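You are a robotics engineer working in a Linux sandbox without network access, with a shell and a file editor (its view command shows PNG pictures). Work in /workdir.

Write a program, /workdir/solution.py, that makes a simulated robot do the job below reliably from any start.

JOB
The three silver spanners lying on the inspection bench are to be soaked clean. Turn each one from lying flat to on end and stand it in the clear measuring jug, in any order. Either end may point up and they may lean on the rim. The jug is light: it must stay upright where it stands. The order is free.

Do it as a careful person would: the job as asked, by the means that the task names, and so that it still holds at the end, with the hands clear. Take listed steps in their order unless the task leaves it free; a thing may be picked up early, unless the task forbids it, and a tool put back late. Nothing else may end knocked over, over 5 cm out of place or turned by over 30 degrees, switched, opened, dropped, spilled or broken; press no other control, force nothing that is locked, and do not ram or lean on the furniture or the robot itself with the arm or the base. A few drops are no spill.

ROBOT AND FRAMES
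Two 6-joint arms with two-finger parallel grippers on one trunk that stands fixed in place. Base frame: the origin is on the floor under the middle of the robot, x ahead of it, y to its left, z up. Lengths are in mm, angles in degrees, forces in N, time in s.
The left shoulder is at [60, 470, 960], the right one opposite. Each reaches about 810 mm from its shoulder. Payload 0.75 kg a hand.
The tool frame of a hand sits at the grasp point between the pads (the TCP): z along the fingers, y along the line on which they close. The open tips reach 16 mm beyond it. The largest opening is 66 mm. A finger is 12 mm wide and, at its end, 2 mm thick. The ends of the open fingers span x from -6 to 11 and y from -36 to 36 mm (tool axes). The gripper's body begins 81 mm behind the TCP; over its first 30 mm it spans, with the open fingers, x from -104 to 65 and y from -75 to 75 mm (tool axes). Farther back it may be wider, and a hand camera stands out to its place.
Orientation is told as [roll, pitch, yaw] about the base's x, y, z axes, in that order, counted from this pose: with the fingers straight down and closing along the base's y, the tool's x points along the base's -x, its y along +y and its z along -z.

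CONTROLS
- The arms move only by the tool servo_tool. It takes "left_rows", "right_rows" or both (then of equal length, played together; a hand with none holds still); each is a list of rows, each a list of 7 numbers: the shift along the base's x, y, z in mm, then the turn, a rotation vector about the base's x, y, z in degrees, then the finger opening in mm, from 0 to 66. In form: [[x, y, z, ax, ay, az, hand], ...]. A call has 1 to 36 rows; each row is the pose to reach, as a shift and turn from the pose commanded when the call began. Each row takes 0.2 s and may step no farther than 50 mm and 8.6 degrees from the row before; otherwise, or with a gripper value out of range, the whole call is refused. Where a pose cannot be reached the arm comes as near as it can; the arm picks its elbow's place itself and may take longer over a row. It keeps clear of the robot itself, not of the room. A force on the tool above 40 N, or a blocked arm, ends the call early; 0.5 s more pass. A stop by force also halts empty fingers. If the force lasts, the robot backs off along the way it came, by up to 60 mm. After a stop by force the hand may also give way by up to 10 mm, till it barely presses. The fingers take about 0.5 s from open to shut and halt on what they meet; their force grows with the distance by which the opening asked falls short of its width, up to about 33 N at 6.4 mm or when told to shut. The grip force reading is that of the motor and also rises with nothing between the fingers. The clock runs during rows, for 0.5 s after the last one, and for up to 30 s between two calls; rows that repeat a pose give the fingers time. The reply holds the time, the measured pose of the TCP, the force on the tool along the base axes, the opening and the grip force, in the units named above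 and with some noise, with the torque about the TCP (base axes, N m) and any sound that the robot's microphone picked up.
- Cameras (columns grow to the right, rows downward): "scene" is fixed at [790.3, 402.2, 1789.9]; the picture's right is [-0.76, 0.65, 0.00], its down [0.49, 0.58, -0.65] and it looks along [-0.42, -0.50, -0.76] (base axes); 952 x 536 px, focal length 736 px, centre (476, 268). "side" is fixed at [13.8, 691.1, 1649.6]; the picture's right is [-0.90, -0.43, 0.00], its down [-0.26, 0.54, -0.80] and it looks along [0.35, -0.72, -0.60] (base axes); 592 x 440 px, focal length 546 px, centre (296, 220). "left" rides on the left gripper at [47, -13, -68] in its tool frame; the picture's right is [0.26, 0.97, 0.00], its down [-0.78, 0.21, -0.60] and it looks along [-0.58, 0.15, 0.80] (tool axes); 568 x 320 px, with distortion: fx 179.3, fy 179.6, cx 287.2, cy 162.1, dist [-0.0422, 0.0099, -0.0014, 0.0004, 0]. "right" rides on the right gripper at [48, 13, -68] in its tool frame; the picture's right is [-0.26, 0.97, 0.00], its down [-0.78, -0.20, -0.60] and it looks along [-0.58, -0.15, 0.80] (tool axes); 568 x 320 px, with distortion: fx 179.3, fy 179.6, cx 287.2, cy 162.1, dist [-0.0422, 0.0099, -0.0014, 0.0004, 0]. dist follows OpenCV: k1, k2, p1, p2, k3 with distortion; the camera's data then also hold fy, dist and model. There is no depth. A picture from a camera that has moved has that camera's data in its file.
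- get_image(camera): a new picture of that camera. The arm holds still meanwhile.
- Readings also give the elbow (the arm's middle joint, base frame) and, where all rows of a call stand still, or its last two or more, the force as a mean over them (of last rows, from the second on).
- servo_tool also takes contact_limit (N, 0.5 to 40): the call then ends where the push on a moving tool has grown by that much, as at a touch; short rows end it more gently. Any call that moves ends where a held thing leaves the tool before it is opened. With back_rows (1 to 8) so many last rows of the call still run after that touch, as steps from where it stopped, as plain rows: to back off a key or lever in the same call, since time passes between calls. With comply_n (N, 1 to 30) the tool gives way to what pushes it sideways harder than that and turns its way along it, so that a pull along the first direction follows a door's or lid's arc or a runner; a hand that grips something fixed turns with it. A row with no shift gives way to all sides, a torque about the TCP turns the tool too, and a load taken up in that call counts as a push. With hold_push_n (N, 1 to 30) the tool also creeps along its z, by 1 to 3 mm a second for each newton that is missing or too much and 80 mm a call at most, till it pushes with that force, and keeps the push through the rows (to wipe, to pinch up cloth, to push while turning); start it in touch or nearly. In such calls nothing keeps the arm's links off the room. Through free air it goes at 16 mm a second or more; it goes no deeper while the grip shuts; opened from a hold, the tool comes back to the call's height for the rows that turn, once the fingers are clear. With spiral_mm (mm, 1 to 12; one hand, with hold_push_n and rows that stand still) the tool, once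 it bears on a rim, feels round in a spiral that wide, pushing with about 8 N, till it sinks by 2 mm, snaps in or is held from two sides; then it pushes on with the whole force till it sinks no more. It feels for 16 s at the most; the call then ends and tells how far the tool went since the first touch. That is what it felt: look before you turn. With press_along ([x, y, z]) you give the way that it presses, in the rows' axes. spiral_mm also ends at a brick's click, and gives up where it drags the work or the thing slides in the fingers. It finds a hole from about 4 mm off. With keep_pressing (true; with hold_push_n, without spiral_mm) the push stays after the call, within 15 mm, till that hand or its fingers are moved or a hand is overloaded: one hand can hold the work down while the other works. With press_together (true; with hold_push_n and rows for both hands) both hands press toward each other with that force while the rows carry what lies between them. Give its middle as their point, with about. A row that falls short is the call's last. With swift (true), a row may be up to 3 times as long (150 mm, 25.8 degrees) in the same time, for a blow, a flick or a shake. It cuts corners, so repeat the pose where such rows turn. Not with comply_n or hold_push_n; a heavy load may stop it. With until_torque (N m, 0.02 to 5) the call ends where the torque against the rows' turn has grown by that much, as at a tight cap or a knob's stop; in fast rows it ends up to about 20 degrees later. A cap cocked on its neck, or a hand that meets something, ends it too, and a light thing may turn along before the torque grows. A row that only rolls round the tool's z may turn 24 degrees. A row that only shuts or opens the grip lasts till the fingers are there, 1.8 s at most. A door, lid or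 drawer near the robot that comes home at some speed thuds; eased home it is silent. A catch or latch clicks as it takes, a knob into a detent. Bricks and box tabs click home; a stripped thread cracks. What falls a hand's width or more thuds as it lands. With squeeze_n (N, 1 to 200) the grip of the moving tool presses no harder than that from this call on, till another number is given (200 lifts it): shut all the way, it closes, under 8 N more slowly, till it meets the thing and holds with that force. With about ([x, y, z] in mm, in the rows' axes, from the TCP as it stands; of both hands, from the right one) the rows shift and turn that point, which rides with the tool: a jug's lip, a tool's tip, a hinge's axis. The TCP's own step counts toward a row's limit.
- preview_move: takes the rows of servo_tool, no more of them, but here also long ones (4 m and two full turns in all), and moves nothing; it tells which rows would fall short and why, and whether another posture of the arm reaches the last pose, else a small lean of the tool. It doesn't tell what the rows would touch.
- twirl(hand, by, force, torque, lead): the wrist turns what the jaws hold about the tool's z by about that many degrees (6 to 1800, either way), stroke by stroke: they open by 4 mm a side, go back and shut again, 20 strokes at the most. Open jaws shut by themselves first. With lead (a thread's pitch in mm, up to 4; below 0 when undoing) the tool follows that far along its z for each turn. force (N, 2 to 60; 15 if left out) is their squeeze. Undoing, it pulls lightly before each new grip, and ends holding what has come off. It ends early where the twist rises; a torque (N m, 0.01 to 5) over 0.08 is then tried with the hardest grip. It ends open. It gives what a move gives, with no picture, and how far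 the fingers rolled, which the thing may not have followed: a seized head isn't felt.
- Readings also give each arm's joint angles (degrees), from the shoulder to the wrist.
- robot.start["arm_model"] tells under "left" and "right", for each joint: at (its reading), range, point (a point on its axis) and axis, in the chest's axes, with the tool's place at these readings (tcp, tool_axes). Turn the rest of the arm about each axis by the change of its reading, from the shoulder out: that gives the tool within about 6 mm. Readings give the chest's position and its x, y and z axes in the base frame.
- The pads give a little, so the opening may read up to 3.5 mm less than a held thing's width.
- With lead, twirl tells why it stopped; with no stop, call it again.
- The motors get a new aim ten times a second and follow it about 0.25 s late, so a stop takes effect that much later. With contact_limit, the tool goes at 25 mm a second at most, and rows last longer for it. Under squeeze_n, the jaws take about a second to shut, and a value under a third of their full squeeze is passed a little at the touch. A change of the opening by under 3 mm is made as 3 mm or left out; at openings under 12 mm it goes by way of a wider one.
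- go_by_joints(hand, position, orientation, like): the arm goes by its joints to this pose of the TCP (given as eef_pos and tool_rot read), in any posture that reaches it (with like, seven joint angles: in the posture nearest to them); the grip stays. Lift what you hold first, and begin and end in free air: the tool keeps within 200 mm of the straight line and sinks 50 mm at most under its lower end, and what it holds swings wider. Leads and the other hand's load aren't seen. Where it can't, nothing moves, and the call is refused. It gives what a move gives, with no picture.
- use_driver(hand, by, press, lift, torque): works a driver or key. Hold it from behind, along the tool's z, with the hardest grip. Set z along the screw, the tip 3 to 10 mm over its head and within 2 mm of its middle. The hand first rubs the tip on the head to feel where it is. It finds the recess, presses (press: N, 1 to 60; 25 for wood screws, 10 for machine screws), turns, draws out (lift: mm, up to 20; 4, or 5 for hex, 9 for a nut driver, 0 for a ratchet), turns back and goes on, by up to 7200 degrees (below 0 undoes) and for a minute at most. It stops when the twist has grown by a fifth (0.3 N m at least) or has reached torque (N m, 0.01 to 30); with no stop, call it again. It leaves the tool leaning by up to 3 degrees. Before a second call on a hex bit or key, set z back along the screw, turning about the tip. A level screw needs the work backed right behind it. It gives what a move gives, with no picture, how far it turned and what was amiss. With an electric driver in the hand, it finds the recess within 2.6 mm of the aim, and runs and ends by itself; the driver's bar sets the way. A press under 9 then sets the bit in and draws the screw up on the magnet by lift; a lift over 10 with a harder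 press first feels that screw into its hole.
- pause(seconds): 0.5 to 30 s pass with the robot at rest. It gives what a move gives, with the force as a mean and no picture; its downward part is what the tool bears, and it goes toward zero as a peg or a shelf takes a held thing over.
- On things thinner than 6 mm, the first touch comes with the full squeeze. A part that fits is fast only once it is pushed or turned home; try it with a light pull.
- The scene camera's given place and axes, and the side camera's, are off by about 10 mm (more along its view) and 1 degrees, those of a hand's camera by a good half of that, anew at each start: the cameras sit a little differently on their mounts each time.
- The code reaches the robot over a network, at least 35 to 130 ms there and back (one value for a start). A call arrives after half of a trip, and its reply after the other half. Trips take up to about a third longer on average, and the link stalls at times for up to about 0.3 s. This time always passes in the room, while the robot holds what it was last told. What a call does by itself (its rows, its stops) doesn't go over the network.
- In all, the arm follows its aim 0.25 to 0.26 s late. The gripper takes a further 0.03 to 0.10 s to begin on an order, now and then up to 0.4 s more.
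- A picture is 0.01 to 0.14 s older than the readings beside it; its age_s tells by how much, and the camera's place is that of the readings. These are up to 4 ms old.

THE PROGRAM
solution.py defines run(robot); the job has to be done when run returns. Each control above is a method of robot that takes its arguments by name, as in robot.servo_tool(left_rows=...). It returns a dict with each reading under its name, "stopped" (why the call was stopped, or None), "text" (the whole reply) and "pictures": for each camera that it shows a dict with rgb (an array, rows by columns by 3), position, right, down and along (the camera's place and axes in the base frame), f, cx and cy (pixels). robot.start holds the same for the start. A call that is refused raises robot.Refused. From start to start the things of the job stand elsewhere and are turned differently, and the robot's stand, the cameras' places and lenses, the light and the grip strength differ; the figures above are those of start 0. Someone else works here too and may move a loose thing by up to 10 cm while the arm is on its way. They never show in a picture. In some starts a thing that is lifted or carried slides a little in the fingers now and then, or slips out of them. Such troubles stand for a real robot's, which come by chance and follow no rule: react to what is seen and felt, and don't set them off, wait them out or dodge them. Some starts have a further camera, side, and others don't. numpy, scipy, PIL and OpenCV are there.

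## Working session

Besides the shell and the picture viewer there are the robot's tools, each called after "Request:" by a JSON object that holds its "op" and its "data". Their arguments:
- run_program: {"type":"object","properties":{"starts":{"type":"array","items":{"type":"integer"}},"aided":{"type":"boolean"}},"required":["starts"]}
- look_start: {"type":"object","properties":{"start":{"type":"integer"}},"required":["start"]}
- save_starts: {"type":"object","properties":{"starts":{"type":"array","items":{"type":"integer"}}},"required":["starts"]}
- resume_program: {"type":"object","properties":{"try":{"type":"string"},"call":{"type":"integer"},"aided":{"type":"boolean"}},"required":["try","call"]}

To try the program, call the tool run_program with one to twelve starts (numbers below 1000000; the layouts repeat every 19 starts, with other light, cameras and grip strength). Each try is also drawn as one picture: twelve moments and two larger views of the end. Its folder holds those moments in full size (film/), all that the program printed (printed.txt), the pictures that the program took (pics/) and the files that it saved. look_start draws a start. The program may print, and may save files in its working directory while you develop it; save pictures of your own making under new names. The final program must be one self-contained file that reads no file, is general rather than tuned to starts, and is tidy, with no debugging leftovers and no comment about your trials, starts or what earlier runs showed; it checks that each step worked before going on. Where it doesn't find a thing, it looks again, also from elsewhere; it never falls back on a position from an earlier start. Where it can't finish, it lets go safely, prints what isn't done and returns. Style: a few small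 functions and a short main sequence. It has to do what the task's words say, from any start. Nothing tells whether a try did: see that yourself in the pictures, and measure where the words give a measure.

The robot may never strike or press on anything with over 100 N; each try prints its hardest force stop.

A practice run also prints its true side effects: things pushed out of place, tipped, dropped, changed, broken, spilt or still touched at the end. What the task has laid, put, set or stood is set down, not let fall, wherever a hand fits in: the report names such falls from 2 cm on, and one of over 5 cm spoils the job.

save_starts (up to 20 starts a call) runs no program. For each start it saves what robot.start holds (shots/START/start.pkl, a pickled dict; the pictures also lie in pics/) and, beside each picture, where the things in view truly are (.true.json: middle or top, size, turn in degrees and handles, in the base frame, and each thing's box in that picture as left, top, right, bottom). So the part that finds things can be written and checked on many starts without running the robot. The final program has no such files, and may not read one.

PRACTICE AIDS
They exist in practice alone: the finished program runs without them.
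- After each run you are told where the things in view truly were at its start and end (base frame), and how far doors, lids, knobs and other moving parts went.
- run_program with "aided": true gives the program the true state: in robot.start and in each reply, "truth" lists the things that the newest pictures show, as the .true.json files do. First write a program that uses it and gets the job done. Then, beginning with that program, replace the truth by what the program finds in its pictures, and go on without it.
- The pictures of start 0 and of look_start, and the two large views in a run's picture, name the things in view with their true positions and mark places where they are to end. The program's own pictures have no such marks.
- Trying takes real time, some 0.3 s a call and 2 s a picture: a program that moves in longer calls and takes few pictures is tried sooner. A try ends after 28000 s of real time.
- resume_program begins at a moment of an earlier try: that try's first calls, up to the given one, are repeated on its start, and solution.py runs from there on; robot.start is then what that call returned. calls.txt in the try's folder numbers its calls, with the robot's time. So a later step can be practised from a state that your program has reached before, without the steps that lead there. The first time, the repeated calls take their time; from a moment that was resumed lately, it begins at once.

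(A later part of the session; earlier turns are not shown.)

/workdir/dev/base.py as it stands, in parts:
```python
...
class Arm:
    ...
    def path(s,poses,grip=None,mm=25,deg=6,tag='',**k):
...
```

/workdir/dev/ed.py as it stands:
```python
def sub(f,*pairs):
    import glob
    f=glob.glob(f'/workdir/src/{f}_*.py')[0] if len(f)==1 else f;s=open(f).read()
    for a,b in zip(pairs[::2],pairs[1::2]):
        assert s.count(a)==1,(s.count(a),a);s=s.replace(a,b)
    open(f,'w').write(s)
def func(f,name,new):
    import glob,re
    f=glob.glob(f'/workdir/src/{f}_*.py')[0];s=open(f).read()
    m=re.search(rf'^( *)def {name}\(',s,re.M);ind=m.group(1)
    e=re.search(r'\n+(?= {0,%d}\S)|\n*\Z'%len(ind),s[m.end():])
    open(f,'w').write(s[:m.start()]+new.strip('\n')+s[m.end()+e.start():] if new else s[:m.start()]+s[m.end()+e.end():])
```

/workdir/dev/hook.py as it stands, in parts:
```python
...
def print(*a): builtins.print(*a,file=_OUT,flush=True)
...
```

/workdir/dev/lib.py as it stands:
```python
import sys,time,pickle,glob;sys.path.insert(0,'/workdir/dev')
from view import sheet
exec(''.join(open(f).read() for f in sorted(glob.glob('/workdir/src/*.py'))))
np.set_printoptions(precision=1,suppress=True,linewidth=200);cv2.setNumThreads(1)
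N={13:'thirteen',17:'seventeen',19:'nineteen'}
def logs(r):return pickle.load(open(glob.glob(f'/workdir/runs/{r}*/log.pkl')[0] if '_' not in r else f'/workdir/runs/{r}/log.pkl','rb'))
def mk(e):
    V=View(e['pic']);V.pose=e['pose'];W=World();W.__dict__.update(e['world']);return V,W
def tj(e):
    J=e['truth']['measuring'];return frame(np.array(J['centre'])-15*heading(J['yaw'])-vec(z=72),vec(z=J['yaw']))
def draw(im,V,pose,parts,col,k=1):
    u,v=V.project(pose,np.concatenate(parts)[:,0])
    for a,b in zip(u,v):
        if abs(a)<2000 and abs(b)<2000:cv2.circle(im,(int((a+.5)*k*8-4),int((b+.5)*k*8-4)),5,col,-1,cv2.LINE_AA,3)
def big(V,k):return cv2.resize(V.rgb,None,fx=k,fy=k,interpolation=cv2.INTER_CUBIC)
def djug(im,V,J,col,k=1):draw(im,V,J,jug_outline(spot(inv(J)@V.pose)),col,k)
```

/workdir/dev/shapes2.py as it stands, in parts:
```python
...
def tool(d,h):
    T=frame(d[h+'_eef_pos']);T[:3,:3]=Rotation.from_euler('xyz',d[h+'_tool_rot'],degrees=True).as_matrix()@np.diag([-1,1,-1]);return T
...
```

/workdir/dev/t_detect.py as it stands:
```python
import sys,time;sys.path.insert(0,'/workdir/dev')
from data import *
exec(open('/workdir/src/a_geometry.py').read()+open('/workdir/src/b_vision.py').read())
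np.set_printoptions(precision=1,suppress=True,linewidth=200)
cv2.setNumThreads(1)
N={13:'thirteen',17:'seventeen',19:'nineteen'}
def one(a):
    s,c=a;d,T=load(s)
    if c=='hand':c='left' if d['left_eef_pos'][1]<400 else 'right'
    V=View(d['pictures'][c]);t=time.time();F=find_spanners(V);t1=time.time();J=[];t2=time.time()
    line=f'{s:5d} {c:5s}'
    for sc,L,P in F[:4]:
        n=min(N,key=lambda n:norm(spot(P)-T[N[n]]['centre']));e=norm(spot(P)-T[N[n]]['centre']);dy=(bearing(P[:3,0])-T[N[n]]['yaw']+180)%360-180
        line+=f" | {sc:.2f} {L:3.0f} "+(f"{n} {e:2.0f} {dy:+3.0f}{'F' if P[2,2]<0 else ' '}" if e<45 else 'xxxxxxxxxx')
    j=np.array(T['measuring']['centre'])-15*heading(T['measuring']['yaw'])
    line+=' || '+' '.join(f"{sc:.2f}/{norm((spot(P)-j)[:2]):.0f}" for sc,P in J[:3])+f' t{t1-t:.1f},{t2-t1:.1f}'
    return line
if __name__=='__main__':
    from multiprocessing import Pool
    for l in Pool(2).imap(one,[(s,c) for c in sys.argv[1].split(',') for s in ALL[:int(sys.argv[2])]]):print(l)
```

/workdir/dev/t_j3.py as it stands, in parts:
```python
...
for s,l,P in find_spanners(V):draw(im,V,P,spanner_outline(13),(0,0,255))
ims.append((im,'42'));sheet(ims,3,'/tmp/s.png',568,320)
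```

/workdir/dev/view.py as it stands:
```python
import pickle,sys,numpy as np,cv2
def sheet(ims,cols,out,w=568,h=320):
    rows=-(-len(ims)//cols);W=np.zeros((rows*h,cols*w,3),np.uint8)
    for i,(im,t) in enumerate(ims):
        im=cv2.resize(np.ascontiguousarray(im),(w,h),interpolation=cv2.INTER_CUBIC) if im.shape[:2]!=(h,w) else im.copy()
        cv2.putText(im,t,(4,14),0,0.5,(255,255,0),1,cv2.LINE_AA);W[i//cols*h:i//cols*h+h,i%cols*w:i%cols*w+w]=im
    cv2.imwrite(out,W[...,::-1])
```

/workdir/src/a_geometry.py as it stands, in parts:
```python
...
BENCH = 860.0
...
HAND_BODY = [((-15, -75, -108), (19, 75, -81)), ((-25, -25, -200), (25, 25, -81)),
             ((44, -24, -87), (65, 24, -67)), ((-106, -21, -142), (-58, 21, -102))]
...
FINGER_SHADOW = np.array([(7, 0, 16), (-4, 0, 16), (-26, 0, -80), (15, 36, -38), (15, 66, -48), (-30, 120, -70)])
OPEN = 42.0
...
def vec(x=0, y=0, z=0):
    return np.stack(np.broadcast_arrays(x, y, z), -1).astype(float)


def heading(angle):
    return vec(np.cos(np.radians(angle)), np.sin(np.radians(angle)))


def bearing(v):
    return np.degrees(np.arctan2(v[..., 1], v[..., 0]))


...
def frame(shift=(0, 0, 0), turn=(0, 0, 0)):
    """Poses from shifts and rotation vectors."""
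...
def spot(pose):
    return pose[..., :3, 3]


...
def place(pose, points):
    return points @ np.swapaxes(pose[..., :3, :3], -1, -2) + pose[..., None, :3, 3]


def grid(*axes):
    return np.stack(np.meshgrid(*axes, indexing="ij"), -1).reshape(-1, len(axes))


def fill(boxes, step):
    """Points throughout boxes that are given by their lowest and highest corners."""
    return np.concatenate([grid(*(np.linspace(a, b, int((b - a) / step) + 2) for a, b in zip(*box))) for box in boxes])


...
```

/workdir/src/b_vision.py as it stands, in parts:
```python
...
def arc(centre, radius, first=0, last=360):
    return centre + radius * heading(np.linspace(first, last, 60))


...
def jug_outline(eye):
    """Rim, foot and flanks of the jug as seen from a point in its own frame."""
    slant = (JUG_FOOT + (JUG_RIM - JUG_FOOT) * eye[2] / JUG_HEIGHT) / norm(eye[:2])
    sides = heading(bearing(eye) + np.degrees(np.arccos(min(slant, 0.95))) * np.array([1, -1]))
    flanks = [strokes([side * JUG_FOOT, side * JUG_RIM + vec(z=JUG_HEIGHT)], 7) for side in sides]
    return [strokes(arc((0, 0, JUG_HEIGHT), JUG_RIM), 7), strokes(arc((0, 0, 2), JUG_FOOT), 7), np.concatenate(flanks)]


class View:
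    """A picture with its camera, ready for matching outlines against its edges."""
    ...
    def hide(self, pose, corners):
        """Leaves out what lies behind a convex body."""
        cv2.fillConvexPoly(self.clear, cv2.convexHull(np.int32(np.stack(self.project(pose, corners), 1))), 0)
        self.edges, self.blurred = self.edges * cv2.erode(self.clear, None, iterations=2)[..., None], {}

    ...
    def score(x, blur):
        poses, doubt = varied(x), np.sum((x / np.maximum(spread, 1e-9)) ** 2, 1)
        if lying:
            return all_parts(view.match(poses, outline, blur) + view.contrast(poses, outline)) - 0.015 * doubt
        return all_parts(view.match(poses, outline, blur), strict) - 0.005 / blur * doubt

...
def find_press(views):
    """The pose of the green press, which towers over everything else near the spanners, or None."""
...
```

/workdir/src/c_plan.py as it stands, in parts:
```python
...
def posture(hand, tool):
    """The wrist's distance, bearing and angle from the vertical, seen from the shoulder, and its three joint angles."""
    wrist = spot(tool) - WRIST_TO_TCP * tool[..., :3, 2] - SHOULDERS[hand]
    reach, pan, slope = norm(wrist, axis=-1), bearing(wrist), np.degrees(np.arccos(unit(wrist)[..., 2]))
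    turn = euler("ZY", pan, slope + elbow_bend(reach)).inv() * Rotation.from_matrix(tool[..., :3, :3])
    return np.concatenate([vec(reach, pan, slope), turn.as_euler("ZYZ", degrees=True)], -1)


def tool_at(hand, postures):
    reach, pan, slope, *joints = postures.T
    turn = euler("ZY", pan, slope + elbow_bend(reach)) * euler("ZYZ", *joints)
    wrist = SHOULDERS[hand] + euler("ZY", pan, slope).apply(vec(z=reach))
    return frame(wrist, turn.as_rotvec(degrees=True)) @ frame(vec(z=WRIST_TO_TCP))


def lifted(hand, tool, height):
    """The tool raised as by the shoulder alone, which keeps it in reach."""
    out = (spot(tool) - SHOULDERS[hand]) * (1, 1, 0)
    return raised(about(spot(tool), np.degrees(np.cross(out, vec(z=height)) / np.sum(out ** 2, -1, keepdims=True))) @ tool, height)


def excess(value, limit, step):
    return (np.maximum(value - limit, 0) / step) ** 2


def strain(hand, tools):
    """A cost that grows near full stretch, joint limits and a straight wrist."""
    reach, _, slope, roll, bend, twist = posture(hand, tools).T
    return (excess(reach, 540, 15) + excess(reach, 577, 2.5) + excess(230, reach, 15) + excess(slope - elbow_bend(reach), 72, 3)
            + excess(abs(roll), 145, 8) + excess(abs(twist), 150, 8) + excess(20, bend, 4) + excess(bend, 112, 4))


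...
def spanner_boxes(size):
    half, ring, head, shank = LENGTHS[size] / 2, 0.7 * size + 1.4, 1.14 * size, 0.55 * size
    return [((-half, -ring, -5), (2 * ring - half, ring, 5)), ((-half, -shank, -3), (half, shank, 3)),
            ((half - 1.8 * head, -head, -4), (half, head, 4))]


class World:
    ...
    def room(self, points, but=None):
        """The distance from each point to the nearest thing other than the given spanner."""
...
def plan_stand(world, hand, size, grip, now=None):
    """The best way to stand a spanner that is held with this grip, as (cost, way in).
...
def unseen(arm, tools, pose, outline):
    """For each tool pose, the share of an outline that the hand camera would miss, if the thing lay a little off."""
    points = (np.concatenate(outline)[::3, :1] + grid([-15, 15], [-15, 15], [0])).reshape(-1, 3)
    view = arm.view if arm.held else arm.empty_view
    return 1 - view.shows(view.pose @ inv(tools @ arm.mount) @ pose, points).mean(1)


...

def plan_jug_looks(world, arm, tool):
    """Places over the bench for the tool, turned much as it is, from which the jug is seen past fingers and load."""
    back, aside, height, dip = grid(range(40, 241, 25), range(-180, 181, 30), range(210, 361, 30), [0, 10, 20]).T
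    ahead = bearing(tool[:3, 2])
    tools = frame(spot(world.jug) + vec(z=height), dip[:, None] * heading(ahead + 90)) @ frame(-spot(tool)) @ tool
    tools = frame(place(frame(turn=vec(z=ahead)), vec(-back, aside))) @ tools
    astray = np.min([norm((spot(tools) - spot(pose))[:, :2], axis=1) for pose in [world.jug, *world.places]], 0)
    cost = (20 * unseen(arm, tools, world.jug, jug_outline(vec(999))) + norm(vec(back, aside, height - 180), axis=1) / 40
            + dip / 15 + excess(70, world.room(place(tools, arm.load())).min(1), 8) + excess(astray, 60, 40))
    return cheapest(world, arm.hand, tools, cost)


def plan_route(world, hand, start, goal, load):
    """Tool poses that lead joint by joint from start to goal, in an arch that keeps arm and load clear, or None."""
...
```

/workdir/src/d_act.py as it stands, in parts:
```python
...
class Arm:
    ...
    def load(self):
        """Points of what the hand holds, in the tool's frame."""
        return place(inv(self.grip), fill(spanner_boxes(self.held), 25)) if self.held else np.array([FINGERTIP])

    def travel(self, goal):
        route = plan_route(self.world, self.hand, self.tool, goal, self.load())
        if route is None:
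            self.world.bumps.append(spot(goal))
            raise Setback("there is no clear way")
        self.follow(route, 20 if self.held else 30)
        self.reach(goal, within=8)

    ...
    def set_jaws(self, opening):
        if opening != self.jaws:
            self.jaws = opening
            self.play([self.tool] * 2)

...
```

```bash
cd /workdir && cat > lg.sh <<'E'
#!/bin/sh
for f in /workdir/runs/$1*/out.txt; do echo "== $f"; grep -E -e '^(Trying|Trace|  File|[A-Za-z]*Error|Not|seat:)' -e 'measu' -e 'stopped' -e 'note_jug: False' -e 'withdraw/set_jaws.* t[0-9]{2,3} z' -e "${2:-XXX}" $f | grep -v -e 'again: the spanner slipped' -e 'again: stopped' | sed -E 's/ \([0-9.]+s\)//; s/ +/ /g; s/\[ /[/g; s/ [lr] n[0-9]+ d\[[^]]*\] p\[[^]]*\] F\[[^]]*\]//; s/; the commanded pose is now the measured one//; s/ entry\[.*//; s/stopped in row.*held thing left the tool/SLIP/; s/ inside score.*//; s/ 0\. -6\. \]/]/; s/ side0//; s/^plan_//' | uniq | cut -c1-170; done
E
./lg.sh 023 'plan_stand|plan_pick'; cat dev/t_press.py
```

```text
== /workdir/runs/023_start0/out.txt
pick: right 13 tip[28.6] lean36 az0 
 #14 33s withdraw/reach o0.0 SLIP [thirt [307 -53 864] y-90 t1 z-2]
pick: right 13 tip[28.6] lean28 az0 
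pick: right 13 tip[28.6] lean36 az0 
stand: 4.9 foot[-3. 5.] lean18 az14 tool23 q[564. 34. 70. 17. 58. 152.]
stand: 5.3 foot[-4. 4.] lean18 az17 tool25 q[562. 34. 70. 20. 58. 147.]
seat: True high 3 true 4.0 jugz 0
 #49 91s withdraw/set_jaws o27.5 [thirt [553 -58 947] y57 t70 z3]
pick: right 17 tip[21.4] lean28 az0 
 #71 139s withdraw/reach o0.0 SLIP [seven [376 -54 865] y-96 t1 z-2]
pick: right 17 tip[21.4] lean28 az0 
stand: 13.2 foot[-25. -14.] lean21 az-6 tool-30 q[552. 43. 70. -25. 56. -146.]
stand: 14.7 foot[-25. -15.] lean21 az-7 tool-29 q[550. 43. 70. -24. 56. -146.]
seat: True high -7 true 2.0 jugz -5
 #105 196s withdraw/set_jaws o31.4 [measu [561 -91 932] y-3 t0 z0] [seven [562 -87 951] y36 t56 z3] [thirt [552 -59 947] y51 t69 z2]
pick: right 19 tip[17.8] lean44 az-24 drag to [380.5 -43.7 866. ]
pick: right 19 tip[17.8] lean44 az-24 drag to [382.7 -44.3 866. ]
pick: right 19 tip[17.8] lean36 az0 
pick: right 19 tip[17.8] lean-0 az0 drag to [304.2 -49.1 866. ]
pick: right 19 tip[-48. 0. -6.] lean4 az180 
pick: right 19 tip[-48. 0. -6.] lean12 az180 
stand: 3.0 foot[-34. 8.] lean22 az-5 tool-19 q[546. 44. 68. -23. 48. -152.]
stand: 2.5 foot[-32. 8.] lean23 az-3 tool-25 q[529. 48. 70. -44. 41. -131.]
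 #188 352s lower/seat o17.9 [ninet [541 -67 972] y-141 t69 z7] [measu [561 -93 932] y0 t0 z0] [thirt [550 -62 947] y55 t69 z3]
seat: True high -10 true 1.0 jugz -6
 #193 357s withdraw/set_jaws o31.7 [ninet [547 -67 965] y-143 t64 z3] [measu [562 -91 934] y1 t2 z-1] [seven [564 -86 952] y46 t55 z5] [thirt [548 -64 946] y57 t64 z5]
 #194 359s withdraw/reach o32.0 [ninet [547 -70 963] y-147 t65 z1] [measu [561 -93 932] y0 t0 z0] [seven [563 -90 951] y44 t56 z3] [thirt [549 -66 946] y58 t67 z3]
== /workdir/runs/023_start11/out.txt
pick: right 13 tip[28.6] lean36 az0 
stand: 1.5 foot[-8. 6.] lean18 az13 tool23 q[551. 40. 69. 20. 54. 149.]
stand: 1.4 foot[-9. 5.] lean18 az13 tool24 q[550. 40. 69. 21. 54. 148.]
seat: True high -5 true 4.0 jugz -6
 #34 64s withdraw/set_jaws o28.1 [thirt [505 -18 945] y62 t64 z3]
pick: right 17 tip[21.4] lean36 az0 
stand: 3.6 foot[-28. -12.] lean18 az-19 tool-20 q[541. 46. 68. -17. 52. -151.]
stand: 3.3 foot[-27. -14.] lean18 az-15 tool-21 q[545. 46. 69. -17. 53. -152.]
seat: True high -4 true 3.0 jugz -4
 #73 140s withdraw/set_jaws o32.2 [measu [512 -42 932] y4 t0 z0] [seven [522 -44 953] y41 t60 z1] [thirt [501 -21 944] y67 t64 z3]
pick: left 19 tip[-48. 0. -6.] lean12 az180 
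pick: left 19 tip[-48. 0. -6.] lean20 az180 
Trying again: the fingers missed the shank
 #95 190s withdraw/reach o0.0 stopped in row 8 (left hand): the arm was blocked (forearm on something outside) [ninet [385 1 865] y-88 t1 z-2]
pick: left 19 tip[0. 0. -6.] lean20 az178 side6 drag to [329.5 -8. 866. ]
pick: left 19 tip[0. 0. -6.] lean20 az180 drag to [329.5 -8. 866. ]
pick: left 19 tip[-48. 0. -6.] lean20 az180 
pick: left 19 tip[-48. 0. -6.] lean12 az180 
stand: 24.1 foot[-33. -12.] lean19 az14 tool14 q[544. -57. 74. 35. 28. 138.]
stand: 26.6 foot[-34. -12.] lean21 az12 tool10 q[551. -55. 73. 25. 29. 149.]
seat: True high 1 true 4.0 jugz 0
 #153 291s withdraw/set_jaws o32.4 [ninet [506 -60 956] y147 t57 z0] [thirt [504 -25 943] y61 t62 z3]
Trying again: there is no clear way
== /workdir/runs/023_start12/out.txt
pick: right 13 tip[28.6] lean28 az0 
pick: right 13 tip[28.6] lean36 az0 
 #15 30s grasp/pinch o22.8 stopped in row 8 (right hand): the force on the tool passed its limit at 40 N (the readings are from after the stop) [thirt [318 -49 864] y-91 
pick: right 13 tip[-48. 0. -6.] lean12 az180 
pick: right 13 tip[28.6] lean36 az0 
stand: 3.4 foot[-10. 5.] lean18 az14 tool25 q[562. 33. 70. 20. 58. 149.]
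stand: 3.0 foot[-10. 4.] lean18 az13 tool23 q[560. 33. 69. 18. 57. 151.]
seat: True high -5 true 4.0 jugz -3
 #52 105s withdraw/set_jaws o28.1 [thirt [551 -83 938] y52 t55 z3]
pick: right 17 tip[21.4] lean36 az0 
stand: 3.2 foot[-27. -14.] lean18 az-15 tool-22 q[543. 40. 68. -18. 53. -151.]
stand: 3.3 foot[-28. -12.] lean18 az-18 tool-21 q[546. 40. 68. -16. 55. -153.]
seat: True high -5 true 4.0 jugz -3
 #92 181s withdraw/set_jaws o32.2 [measu [564 -93 934] y1 t2 z-1] [seven [573 -100 954] y29 t61 z2] [thirt [547 -82 941] y39 t60 z3]
 #93 182s withdraw/reach o32.4 [measu [563 -92 932] y1 t0 z0] [seven [573 -98 953] y32 t60 z1] [thirt [547 -81 939] y41 t58 z2]
pick: right 19 tip[17.8] lean44 az-6 side-6 drag to [401.8 -56.3 866. ]
pick: right 19 tip[17.8] lean44 az-24 drag to [402.5 -55.5 866. ]
pick: right 19 tip[17.8] lean36 az0 
stand: 6.4 foot[-37. 10.] lean22 az-4 tool-23 q[555. 43. 68. -17. 60. -155.]
stand: 6.4 foot[-37. 8.] lean21 az-8 tool-20 q[553. 42. 68. -15. 59. -156.]
seat: True high 17 true 21.0 jugz -5
Trying again: the spanner did not reach the jug's floor
stand: 11.2 foot[-36. 2.] lean20 az-17 tool-21 q[549. 41. 68. -16. 58. -152.]
stand: 10.0 foot[-35. 5.] lean20 az-25 tool-22 q[550. 40. 67. -15. 59. -149.]
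seat: True high -2 true 3.0 jugz -5
 #174 324s withdraw/set_jaws o34.3 [ninet [569 -105 960] y11 t59 z3] [seven [574 -96 953] y38 t61 z0]
== /workdir/runs/023_start13/out.txt
pick: left 13 tip[-48. 0. -6.] lean28 az180 
 #15 34s withdraw/reach o0.0 SLIP [thirt [273 153 864] y-91 t1 z-2]
pick: left 13 tip[-48. 0. -6.] lean28 az180 
stand: 0.3 foot[-11. 10.] lean18 az25 tool38 q[516. -48. 69. 40. 52. 121.]
stand: 0.1 foot[-12. 11.] lean18 az23 tool26 q[511. -44. 67. 25. 48. 140.]
seat: True high 0 true 4.0 jugz -2
 #43 87s withdraw/set_jaws o25.6 [thirt [525 105 945] y151 t68 z1]
pick: left 17 tip[-48. 0. -6.] lean20 az180 
stand: 5.6 foot[-24. -14.] lean19 az-19 tool-14 q[470. -39. 67. -26. 28. -145.]
stand: 5.5 foot[-27. -10.] lean20 az-22 tool-14 q[472. -39. 66. -24. 29. -146.]
seat: True high -6 true 2.0 jugz -3
 #80 157s withdraw/set_jaws o29.9 [seven [503 91 951] y138 t57 z2]
pick: left 19 tip[-17.8] lean20 az178 side6 drag to [326.1 146.7 866. ]
pick: left 19 tip[-48. 0. -6.] lean20 az180 
stand: 12.3 foot[-35. -2.] lean22 az5 tool18 q[507. -45. 65. 22. 45. 152.]
stand: 12.5 foot[-36. -3.] lean22 az3 tool17 q[511. -45. 65. 19. 46. 155.]
seat: True high 3 true 2.0 jugz -2
 #139 265s withdraw/set_jaws o31.7 [ninet [508 104 959] y154 t59 z2] [seven [512 99 951] y138 t58 z1] [thirt [524 107 945] y153 t67 z1]
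== /workdir/runs/023_start14/out.txt
pick: right 13 tip[28.6] lean28 az0 
pick: right 13 tip[28.6] lean36 az0 
Trying again: the spanner has moved
pick: right 13 tip[28.6] lean36 az0 
pick: right 13 tip[-48. 0. -6.] lean20 az180 
stand: 1.4 foot[-8. 7.] lean18 az20 tool30 q[527. 30. 72. 46. 43. 121.]
stand: 2.0 foot[-8. 6.] lean19 az21 tool31 q[526. 30. 72. 48. 43. 119.]
seat: True high -0 true 3.0 jugz 2
 #43 81s withdraw/set_jaws o25.8 [thirt [553 -59 946] y-124 t78 z-1]
pick: right 17 tip[21.4] lean28 az0 
pick: right 17 tip[21.4] lean-0 az0 drag to [336.7 -104. 866. ]
pick: right 17 tip[-48. 0. -6.] lean20 az180 
stand: 4.7 foot[-26. -10.] lean21 az-19 tool-12 q[516. 39. 69. -19. 32. -152.]
stand: 4.4 foot[-25. -12.] lean18 az-17 tool-14 q[508. 40. 70. -26. 30. -146.]
seat: True high 1 true 4.0 jugz -5
 #103 202s withdraw/set_jaws o30.1 [seven [570 -95 951] y-154 t58 z3]
pick: right 19 tip[17.8] lean44 az-12 drag to [336.7 -104. 866. ]
pick: right 19 tip[17.8] lean44 az-6 side-6 drag to [336.7 -104. 866. ]
pick: right 19 tip[-48. 0. -6.] lean12 az180 
stand: 3.2 foot[-35. 6.] lean23 az-11 tool-11 q[504. 42. 70. -30. 25. -144.]
stand: 3.2 foot[-34. 7.] lean22 az-9 tool-12 q[503. 42. 70. -33. 26. -141.]
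seat: True high -2 true 2.0 jugz -3
 #170 327s withdraw/set_jaws o32.2 [ninet [559 -75 958] y-146 t59 z0] [seven [569 -91 951] y-155 t58 z1]
== /workdir/runs/023_start4/out.txt
pick: left 13 tip[-48. 0. -6.] lean12 az180 
 #21 45s check_jug/travel o0.0 SLIP [thirt [402 -440 96] y-160 t76 z-851]
 #22 46s withdraw/set_jaws o42.0 [thirt [244 -542 4] y-106 t179 z-862]
pick: left 13 tip[-48. 0. -6.] lean12 az180 
Trying again: the spanner is not where it was
pick: left 17 tip[-48. 0. -6.] lean12 az180 
 #39 85s withdraw/reach o0.0 SLIP [seven [427 53 865] y-89 t1 z-2]
pick: left 17 tip[-48. 0. -6.] lean12 az180 
stand: 20.4 foot[-24. 9.] lean17 az7 tool14 q[577. -44. 74. 25. 36. 152.]
stand: 9.1 foot[-27. 4.] lean17 az30 tool13 q[575. -42. 73. 20. 35. 150.]
seat: True high -3 true 2.0 jugz -3
 #74 148s withdraw/set_jaws o29.8 [seven [615 9 949] y155 t57 z1]
pick: left 19 tip[-48. 0. -6.] lean12 az180 
stand: 15.0 foot[-36. -8.] lean18 az-1 tool14 q[572. -47. 74. 32. 33. 147.]
stand: 17.4 foot[-34. -9.] lean17 az-10 tool18 q[574. -49. 73. 39. 37. 142.]
seat: True high -2 true 0.0 jugz -2
 #116 218s withdraw/set_jaws o32.0 [ninet [602 -10 956] y141 t60 z-2] [seven [615 8 950] y148 t58 z0]
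Not done: standing the 13 mm spanner in the jug
from t_detect import *
def one(s):
    d,T=load(s);V={c:View(p) for c,p in d['pictures'].items()};y=T['measuring']['yaw']
    J=frame(T['measuring']['centre'],vec(z=y))@frame((-155,360,-72));line=f'{s:5d}'
    for cs in(('scene','left','right'),V):
        t=time.time();P=find_press([V[c] for c in cs])
        if P is None: line+=' None';continue
        E=inv(J)@P;line+=f' | {spot(E)[:2]} {bearing(E[:3,0]):.0f} t{time.time()-t:.1f}'
    return line
if __name__=='__main__':
    from multiprocessing import Pool
    for l in Pool(2).imap(one,ALL[:30]):print(l)
```

```bash
cd /workdir && cat > sq.sh <<'E'
#!/bin/sh
sed -n "/#$2 /,/#$3 /p" /workdir/runs/$1/out.txt | sed -E 's/ \([0-9.]+s\)//; s/ +/ /g; s/\[ /[/g; s/; the commanded pose is now the measured one//' | cut -c1-${4:-200}
E
chmod +x sq.sh; ./sq.sh 023_start4 15 21; echo; ./sq.sh 023_start11 90 96; echo; ./sq.sh 023_start12 10 17; cd dev; cat > t_route.py <<'E'
from lib import *
import matplotlib;matplotlib.use('Agg');import matplotlib.pyplot as plt
fig,ax=plt.subplots(1,2,figsize=(14,7))
for r in sorted(glob.glob('../runs/023*')):
    L=logs(r.split('/')[-1]);J=inv(tj(L[0]))
    for e in L:
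        if e['held'] and e['who'].endswith('line_up') and e['tool'][2,3]<1060:
            V,W=mk(e)
            class A:pass
            a=A();a.hand=e['hand'];a.held=n=e['held'];a.grip=e['grip'];a.tool=e['tool'];a.mount=inv(e['tool'])@V.pose;a.view=V
            for box in spanner_boxes(n):V.hide(a.tool@inv(a.grip),fill([box],1000))
            for side in (1,-1):V.hide(a.tool,(FINGER_SHADOW+vec(y=6.6))*(1,side,1))
            a.load=lambda:place(inv(a.grip),fill(spanner_boxes(n),25))
            way=plan_stand(W,a.hand,n,a.grip)[1];g=next(plan_jug_looks(W,a,way[-2]@a.grip))
            R=np.r_[plan_route(W,a.hand,a.tool,g,a.load()),plan_route(W,a.hand,g,W.jug@way[0]@a.grip,a.load())]
            C=spot(J@R@inv(a.grip));l,=ax[0].plot(*C[:,:2].T,lw=3 if r.endswith('t4') and n==13 else 1);ax[0].plot(*C[200,:2],'o',c=l.get_color())
            ax[1].plot(place(R,a.load())[...,2].min(1)-860,c=l.get_color(),lw=l.get_lw())
for x in(-230,-170,-110):ax[0].plot([x,x],[-60,140],'k',lw=5,alpha=.3)
ax[0].plot(*arc((0,0,0),59)[:,:2].T,'k');ax[0].plot([-270,-270,150],[300,-110,-110],'k');ax[0].axis('equal');ax[0].grid();plt.tight_layout();plt.savefig('/tmp/s.png',dpi=75)
E
export OMP_NUM_THREADS=1 OPENBLAS_NUM_THREADS=1; python3 t_route.py
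```

```text
 #15 pic left 
look: view 4 left q[461. -46. 76. -10. 56. 53.] mount 0.42 [51.6 -8.6 -65.8]
 #16 34s grasp/pinch l n12 d[0 0 0 0 0 0 0] p[365 105 875] F[-5 6 4] o12.6 [thirt [366 49 864] y-89 t1 z-2]
 #17 36s withdraw/reach l n9 d[1 0 71 -7 -5 0 0] p[367 104 925] F[9 -11 -4] o12.4 [thirt [368 48 915] y-89 t4 z48]
 #18 37s withdraw/reach l n3 d[0 1 22 -2 -2 0 0] p[366 106 949] F[11 -13 -2] o12.4 [thirt [368 49 941] y-90 t7 z71]
 #19 39s next_step/line_up l n6 d[0 0 60 -6 -5 0 0] p[367 106 1003] F[1 -2 -9] o12.4 [thirt [369 48 1001] y-90 t13 z122]
 #20 pic left 
note_grip: v5 0.25 tip[-58.1 0.4 -3.2] lean17 az-180 side-0 true [-2.3 3.8 3.8]
look: view 5 left q[455. -46. 61. -12. 55. 53.] mount 0.42 [51.6 -8.6 -65.8]
 #21 45s check_jug/travel l n22 d[25 -136 97 56 -72 -90 0] p[396 -14 1104] F[1 -4 0] o0.0 stopped in row 21 (left hand): the held thing left the tool [thirt [402 -440 96] y-160 t76 z-851]

 #90 182s grasp/reach l n3 d[-1 0 -12 0 0 0 42] p[386 54 900] F[2 -2 5] o42.0 
 #91 183s grasp/reach l n2 d[-3 2 -5 0 0 0 42] p[383 55 894] F[3 -2 5] o42.0 
 #92 184s next_step/grasp l n5 d[0 1 -19 0 0 0 42] p[377 50 882] F[0 -5 9] o42.0 
 #93 pic left 
look: view 20 left q[491. -47. 77. -19. 55. 61.]
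 #94 188s grasp/pinch l n12 d[0 0 0 0 0 0 0] p[376 49 882] F[-4 0 6] o0.0 [ninet [386 0 865] y-88 t1 z-2]
Trying again: the fingers missed the shank
 #95 190s withdraw/reach l n9 d[7 6 65 -5 -4 1 0] p[374 55 890] F[-6 7 -2] o0.0 stopped in row 8 (left hand): the arm was blocked (forearm on something outside) [ninet [385 1 865] y-88 t1 z-2]
Trying again: stopped in row 8 (left hand): the arm was blocked (forearm on something outside)
 #96 193s withdraw/reach l n8 d[9 1 56 -5 -5 0 0] p[384 54 934] F[5 -6 -4] o0.0 

 #10 23s grasp/reach r n1 d[3 4 2 0 0 0 42] p[318 -89 905] F[-8 -10 1] o42.0 
 #11 24s grasp/reach r n3 d[0 -1 -12 0 0 0 42] p[320 -86 897] F[0 -1 4] o42.0 
 #12 25s grasp/reach r n1 d[-2 -3 -4 0 1 0 42] p[318 -87 894] F[0 1 5] o42.0 
 #13 27s next_step/grasp r n6 d[0 -2 -21 0 0 0 42] p[318 -89 878] F[0 0 13] o42.5 
 #14 pic right 
look: view 4 right q[374. 46. 78. 49. 32. -81.] mount 0.45 [48.1 16.2 -77.3]
 #15 30s grasp/pinch r n12 d[0 0 0 0 0 0 0] p[315 -88 878] F[0 0 -2] o22.8 stopped in row 8 (right hand): the force on the tool passed its limit at 40 N (the readings are from after the stop) [thirt [
Trying again: stopped in row 8 (right hand): the force on the tool passed its limit at 40 N (the readings are from after the stop)
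 #16 31s withdraw/set_jaws r n2 d[0 0 0 0 0 0 37] p[315 -88 878] F[0 1 0] o37.0 
 #17 33s withdraw/reach r n9 d[3 -1 67 7 -5 0 37] p[318 -88 938] F[8 11 -3] o37.0 Traceback (most recent call last):
  File "/workdir/dev/t_route.py", line 2, in <module>
    import matplotlib;matplotlib.use('Agg');import matplotlib.pyplot as plt
    ^^^^^^^^^^^^^^^^^
ModuleNotFoundError: No module named 'matplotlib'
```

View /tmp/s.png

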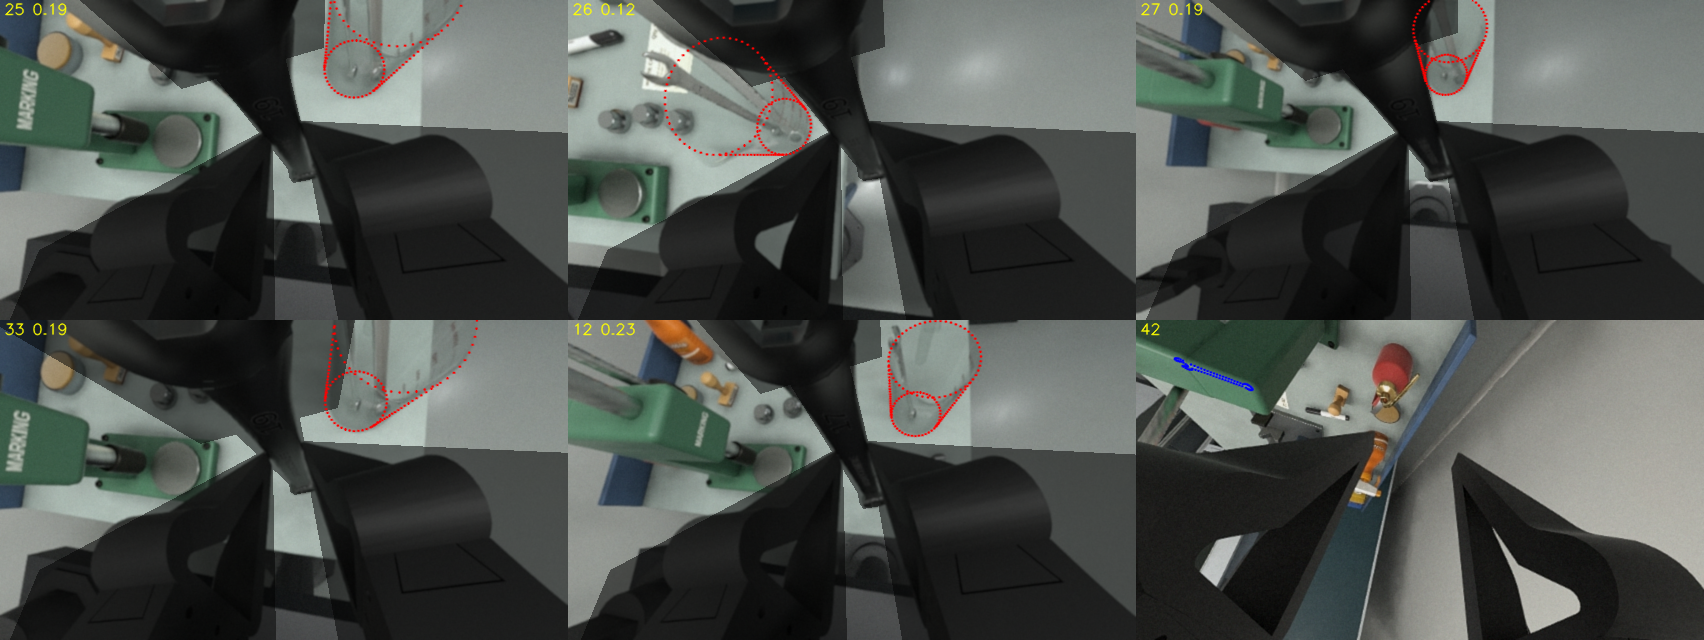

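```bash
cd /workdir/dev && cat > t_route.py <<'E'
from lib import *
im=np.full((620,1200,3),255,np.uint8);rng=np.random.default_rng(1)
def px(P):return np.int32(np.c_[(P[:,0]+330)*1.3,(280-P[:,1])*1.3])
def line(P,c,w=1):cv2.polylines(im,[px(np.array(P,float))],False,c,w,cv2.LINE_AA)
for x in(-230,-170,-110):line([(x,-60),(x,140)],(200,200,200),9)
line(arc((0,0,0),59),(0,0,0));line([(-270,300),(-270,-110),(100,-110)],(0,0,0))
for r in sorted(glob.glob('../runs/023*')+glob.glob('../runs/022*t5')):
    L=logs(r.split('/')[-1]);J=inv(tj(L[0]))
    for e in L:
        if e['held'] and e['who'].endswith('line_up') and e['tool'][2,3]<1060:
            V,W=mk(e)
            class A:pass
            a=A();a.hand=e['hand'];a.held=n=e['held'];a.grip=e['grip'];a.tool=e['tool'];a.mount=inv(e['tool'])@V.pose;a.view=V
            for box in spanner_boxes(n):V.hide(a.tool@inv(a.grip),fill([box],1000))
            for side in (1,-1):V.hide(a.tool,(FINGER_SHADOW+vec(y=6.6))*(1,side,1))
            a.load=lambda:place(inv(a.grip),fill(spanner_boxes(n),25))
            way=plan_stand(W,a.hand,n,a.grip)[1];g=next(plan_jug_looks(W,a,way[-2]@a.grip))
            if len(sys.argv)>1:a.tool=lifted(a.hand,a.tool,-60)
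            R=np.r_[plan_route(W,a.hand,a.tool,g,a.load()),plan_route(W,a.hand,g,W.jug@way[0]@a.grip,a.load())]
            C=spot(J@R@inv(a.grip));c=(0,0,200) if a.hand=='left' else (200,0,0);w=3 if r.endswith('t4') and n==13 else 1
            line(C,c,w);cv2.circle(im,px(C)[200],5,c,-1);z=place(R,a.load())[...,2].min(1)-860
            cv2.polylines(im,[np.int32(np.c_[600+np.arange(len(z))*1.45,600-2*z])],False,c,w,cv2.LINE_AA)
            print(r[-2:],a.hand[0],n,f"{unseen(a,g[None],W.jug,jug_outline(vec(999)))[0]:.2f} {W.room(place(R[30:],a.load())).min():.0f} {strain(a.hand,R).max():.0f}",end=' | ')
for z in(0,100,200):cv2.line(im,(600,600-2*z),(1200,600-2*z),(0,0,0))
cv2.imwrite('/tmp/s.png',im)
E
export OMP_NUM_THREADS=1 OPENBLAS_NUM_THREADS=1; python3 t_route.py
```

```text
t5 r 13 0.03 48 1 | t5 r 17 0.66 40 0 | t5 r 19 0.02 37 9 | t0 r 13 0.08 49 2 | t0 r 17 0.15 43 1 | t0 r 19 0.02 36 3 | 11 r 13 0.05 47 2 | 11 r 17 0.07 40 1 | 11 l 19 0.07 34 0 | 12 r 13 0.02 46 3 | 12 r 17 0.24 39 2 | 12 r 19 0.22 37 1 | 13 l 13 0.13 44 0 | 13 l 17 0.10 37 2 | 13 l 19 0.05 36 3 | 14 r 13 0.12 45 3 | 14 r 17 0.14 37 1 | 14 r 19 0.11 36 1 | t4 l 13 0.01 39 2 | t4 l 17 0.04 43 1 | t4 l 19 0.02 36 1 | 
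```

View /tmp/s.png

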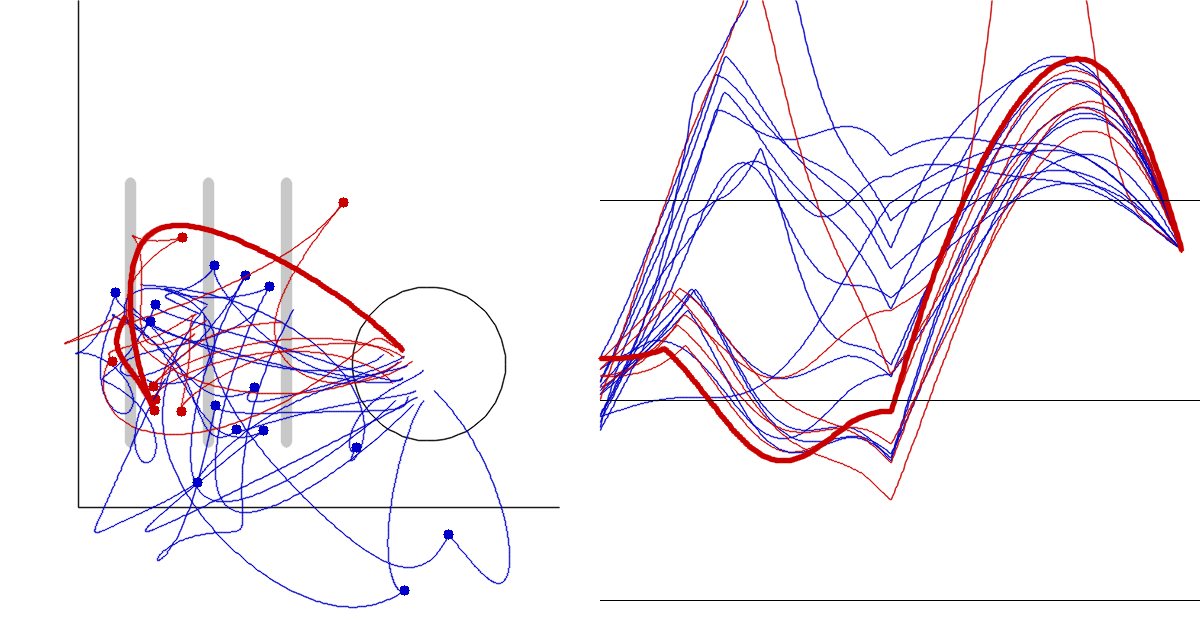

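```bash
cd /workdir && cat > /tmp/e.py <<'E'
import sys;sys.path.insert(0,'/workdir/dev')
from ed import *
func('c','plan_route','''
def arched_route(arm, goal, arch, count):
    """Tool poses that lead to the goal joint by joint, bulging out, left and up. A load goes by the straight way instead."""
    first, last = posture(arm.hand, np.array([arm.tool, goal]))
    time = np.linspace(0, np.pi, count)[:, None]
    share, bulge = (1 - np.cos(time)) / 2, np.sin(time) * arch
    postures = first + share * (last - first)
    postures[:, :3] += bulge / (1, 8, -8)
    line = spot(arm.tool) + share * (spot(goal) - spot(arm.tool)) + place(frame(turn=vec(z=last[1])), bulge)
    for _ in range(12 if arm.held else 0):
        tools = tool_at(arm.hand, postures)
        postures[:, :3] = posture(arm.hand, frame((line - spot(tools)) / 2) @ tools)[:, :3]
    return tool_at(arm.hand, postures)


def plan_route(world, arm, goal):
    """The route that best keeps arm and load clear of things, and a load low over the bench, or None."""

    def cost(arch):
        tools = arched_route(arm, goal, arch, 20)
        points = place(tools, np.r_[arm.load(), fill(HAND_BODY, 1000)])
        room = np.minimum(world.room(points), points[..., 2] - BENCH).min(1)
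        wanted = np.min([room[end] + norm(points - points[end], axis=2).max(1) / 3 for end in (0, -1)], 0)
        costs = world.cost(arm.hand, tools) + excess(np.minimum(wanted, 70), room, 10)
        return np.mean(costs + exposure(world, arm, tools)) + costs.max() / 4 + np.sum((arch / 250) ** 2)

    tools = arched_route(arm, goal, min(grid([0, -60, -130], [0, -80, 80], [0, 40, 70, 110, 180]), key=cost), 201)
    crowding = world.crowding(arm.hand, tools[::8], OPEN)
    return tools if crowding.max() < 150 + 2 * crowding[0] else None
''')
sub('c','''def plan_jug_looks(''','''def exposure(world, arm, tools):
    """A cost that grows as a load is carried away from the middle of the things on the bench, and so toward its edges."""
    middle = np.mean([spot(pose) for pose in (world.jug, world.press, *world.places) if pose is not None], 0)
    return excess(norm((spot(tools @ inv(arm.grip)) - middle)[:, :2], axis=1), 30, 40) if arm.held else 0


def plan_jug_looks(''','''    astray = np.min([norm((spot(tools) - spot(pose))[:, :2], axis=1) for pose in [world.jug, *world.places]], 0)
''','','excess(astray, 60, 40)','exposure(world, arm, tools)',
'''    back, aside, height, dip = grid(range(40, 241, 25), range(-180, 181, 30), range(210, 361, 30), [0, 10, 20]).T
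    ahead = bearing(tool[:3, 2])
    tools = frame(spot(world.jug) + vec(z=height), dip[:, None] * heading(ahead + 90)) @ frame(-spot(tool)) @ tool
    tools = frame(place(frame(turn=vec(z=ahead)), vec(-back, aside))) @ tools
''','''    back, aside, height, dip, swing = grid(range(0, 241, 30), range(-180, 181, 30), range(210, 361, 30), [0, 10, 20], [0, -15, 15]).T
    ahead = bearing(tool[:3, 2])
    places = place(frame(spot(world.jug), vec(z=ahead)), vec(-back, aside, height))
    tools = frame(places, vec(z=swing)) @ frame(turn=dip[:, None] * heading(ahead + 90)) @ frame(-spot(tool)) @ tool
''','+ dip / 15 +','+ (dip + abs(swing)) / 15 +')
sub('d','plan_route(self.world, self.hand, self.tool, goal, self.load())','plan_route(self.world, self, goal)')
sub('dev/t_route.py','R=np.r_[plan_route(W,a.hand,a.tool,g,a.load()),plan_route(W,a.hand,g,W.jug@way[0]@a.grip,a.load())]','R=plan_route(W,a,g);a.tool=g;R=np.r_[R,plan_route(W,a,W.jug@way[0]@a.grip)]')
E
python3 /tmp/e.py; cd dev; export OMP_NUM_THREADS=1 OPENBLAS_NUM_THREADS=1; time python3 t_route.py
```

```text
t5 r 13 0.11 48 1 | t5 r 17 0.85 40 0 | t5 r 19 0.08 26 9 | t0 r 13 0.09 48 3 | t0 r 17 0.07 43 1 | t0 r 19 0.09 36 3 | 11 r 13 0.13 47 4 | 11 r 17 0.22 40 0 | 11 l 19 0.11 34 0 | 12 r 13 0.16 46 2 | 12 r 17 0.05 39 1 | 12 r 19 0.08 37 2 | 13 l 13 0.02 44 0 | 13 l 17 0.03 37 0 | 13 l 19 0.05 36 0 | 14 r 13 0.35 45 4 | 14 r 17 0.16 37 1 | 14 r 19 0.22 36 1 | t4 l 13 0.05 39 2 | t4 l 17 0.11 43 1 | t4 l 19 0.19 34 1 | 
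real	0m46.318s
user	0m39.411s
sys	0m0.941s
```

View /tmp/s.png

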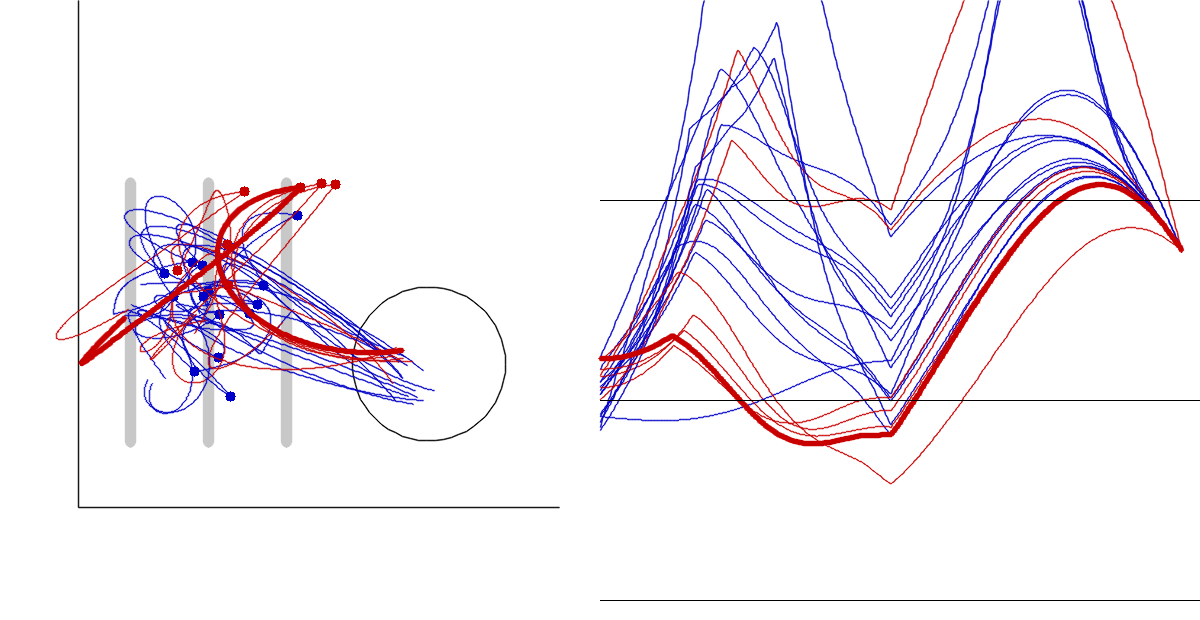

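```bash
cd /workdir && cat > /tmp/e.py <<'E'
import sys;sys.path.insert(0,'/workdir/dev')
from ed import *
func('c','exposure','''
def exposure(world, arm, tools):
    """A cost that grows as a load is carried high, or away from the middle of the things on the bench and so toward its edges."""
    if not arm.held:
        return np.zeros(len(tools))
    middle = np.mean([spot(pose) for pose in (world.jug, world.press, *world.places) if pose is not None], 0)
    away = spot(tools @ inv(arm.grip)) - middle
    return excess(norm(away[:, :2], axis=1), 30, 40) + excess(away[:, 2], 220, 80)
''')
sub('c','''        return np.mean(costs + exposure(world, arm, tools)) + costs.max() / 4 + np.sum((arch / 250) ** 2)''',
'''        exposed = exposure(world, arm, tools)
        return costs.mean() + costs.max() / 4 + exposed.mean() + exposed.max() + np.sum((arch / 250) ** 2)''')
E
python3 /tmp/e.py; cd dev; export OMP_NUM_THREADS=1 OPENBLAS_NUM_THREADS=1; python3 t_route.py; cat > t_press2.py <<'E'
from lib import *
import json
from PIL import Image
def fixed(r):
    o=[]
    for c in('scene','side'):
        f=sorted(glob.glob(f'../runs/{r}/pics/*_{c}.png'))
        if f:p=json.load(open(f[0][:-3]+'json'));p['rgb']=np.array(Image.open(f[0]).convert('RGB'));o.append(View(p))
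    return o
def one(r):
    L=logs(r);J=tj(L[0])@frame((-140,360,0));F=fixed(r);line=f'{r} {len(F)}'
    for vs in(F,F+[mk(e)[0] for e in L[:2]],F+[mk(e)[0] for e in L[:3]],[mk(e)[0] for e in L[:3]]):
        P=find_press(vs)
        if P is None: line+=' None';continue
        E=inv(J)@P;line+=f' | {spot(E)[:2].round()} {bearing(E[:3,0]):.0f}'
    return line
if __name__=='__main__':
    from multiprocessing import Pool
    for l in Pool(2).imap(one,[r.split('/')[-1] for r in sorted(glob.glob('../runs/02[023]*'))]):print(l)
E
echo; python3 t_press2.py
```

```text
t5 r 13 0.15 48 1 | t5 r 17 0.85 40 0 | t5 r 19 0.11 14 9 | t0 r 13 0.09 44 3 | t0 r 17 0.07 43 1 | t0 r 19 0.09 36 3 | 11 r 13 0.13 43 4 | 11 r 17 0.22 40 0 | 11 l 19 0.11 34 0 | 12 r 13 0.16 46 2 | 12 r 17 0.05 39 1 | 12 r 19 0.08 37 2 | 13 l 13 0.02 44 0 | 13 l 17 0.07 37 0 | 13 l 19 0.14 36 0 | 14 r 13 0.35 45 4 | 14 r 17 0.16 37 1 | 14 r 19 0.22 36 1 | t4 l 13 0.05 39 2 | t4 l 17 0.11 43 1 | t4 l 19 0.19 29 1 | 
020_start1 2 | [-6.  5.] 1 | [-7.  4.] -2 | [-3.  6.] -2 | [ 28. -13.] -6
020_start10 2 | [ 6. -2.] 2 | [5. 9.] 0 | [5. 9.] 0 | [ 2. 23.] -4
020_start16 2 | [-12.  -1.] 5 | [-8.  4.] 5 | [-8.  4.] 5 | [0. 6.] 0
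020_start2 2 | [21.  5.] -1 | [25.  7.] 5 | [27. 10.] 3 | [ 25. 175.] -2
020_start3 2 | [ 3. -9.] 0 | [  6. -18.] 2 | [  8. -19.] 2 | [ 16. -21.] -1
020_start6 2 | [-7. 25.] 4 | [-3.  7.] -1 | [ 2. -2.] -2 | [16. -3.] -4
022_start0 2 | [-32.  81.] 42 | [-2. 16.] 13 | [-6. 25.] 12 | [ 6. 14.] 8
022_start4 2 | [-7. 11.] 5 | [-4.  8.] 2 | [6. 8.] -4 | [33. 15.] -4
022_start5 2 | [ 3. 13.] 3 | [ 2. 17.] 5 | [ 3. 18.] 4 | [36. 43.] -3
022_start7 2 | [-12.  -1.] 8 | [7. 6.] -4 | [7. 6.] -4 | [17. 21.] -3
022_start8 2 | [ 1. -4.] 2 | [9. 1.] 7 | [10.  1.] 6 | [19. -9.] 1
022_start9 2 | [-8.  5.] 8 | [1. 7.] 4 | [3. 7.] 3 | [11. 11.] -0
023_start0 2 | [-35.  84.] 39 | [-3. 18.] 13 | [ 4. 16.] 10 | [ 4. 17.] 10
023_start11 2 | [-47.  62.] -119 | [-1. -0.] -3 | [ 2. -5.] -3 | [ 15. -11.] -10
023_start12 2 | [  6. -29.] -0 | [  8. -20.] 3 | [ 11. -23.] -1 | [ 22. -21.] -5
023_start13 2 | [-12.  -5.] 7 | [ 0. -2.] 2 | [ 0. -2.] 2 | [24.  9.] -4
023_start14 2 | [-12.   5.] 1 | [-2.  2.] 10 | [-2.  8.] 4 | [ 3. 26.] 3
023_start4 2 | [-7. 11.] 5 | [-4.  5.] 2 | [-4.  5.] 2 | [22.  8.] -8
```

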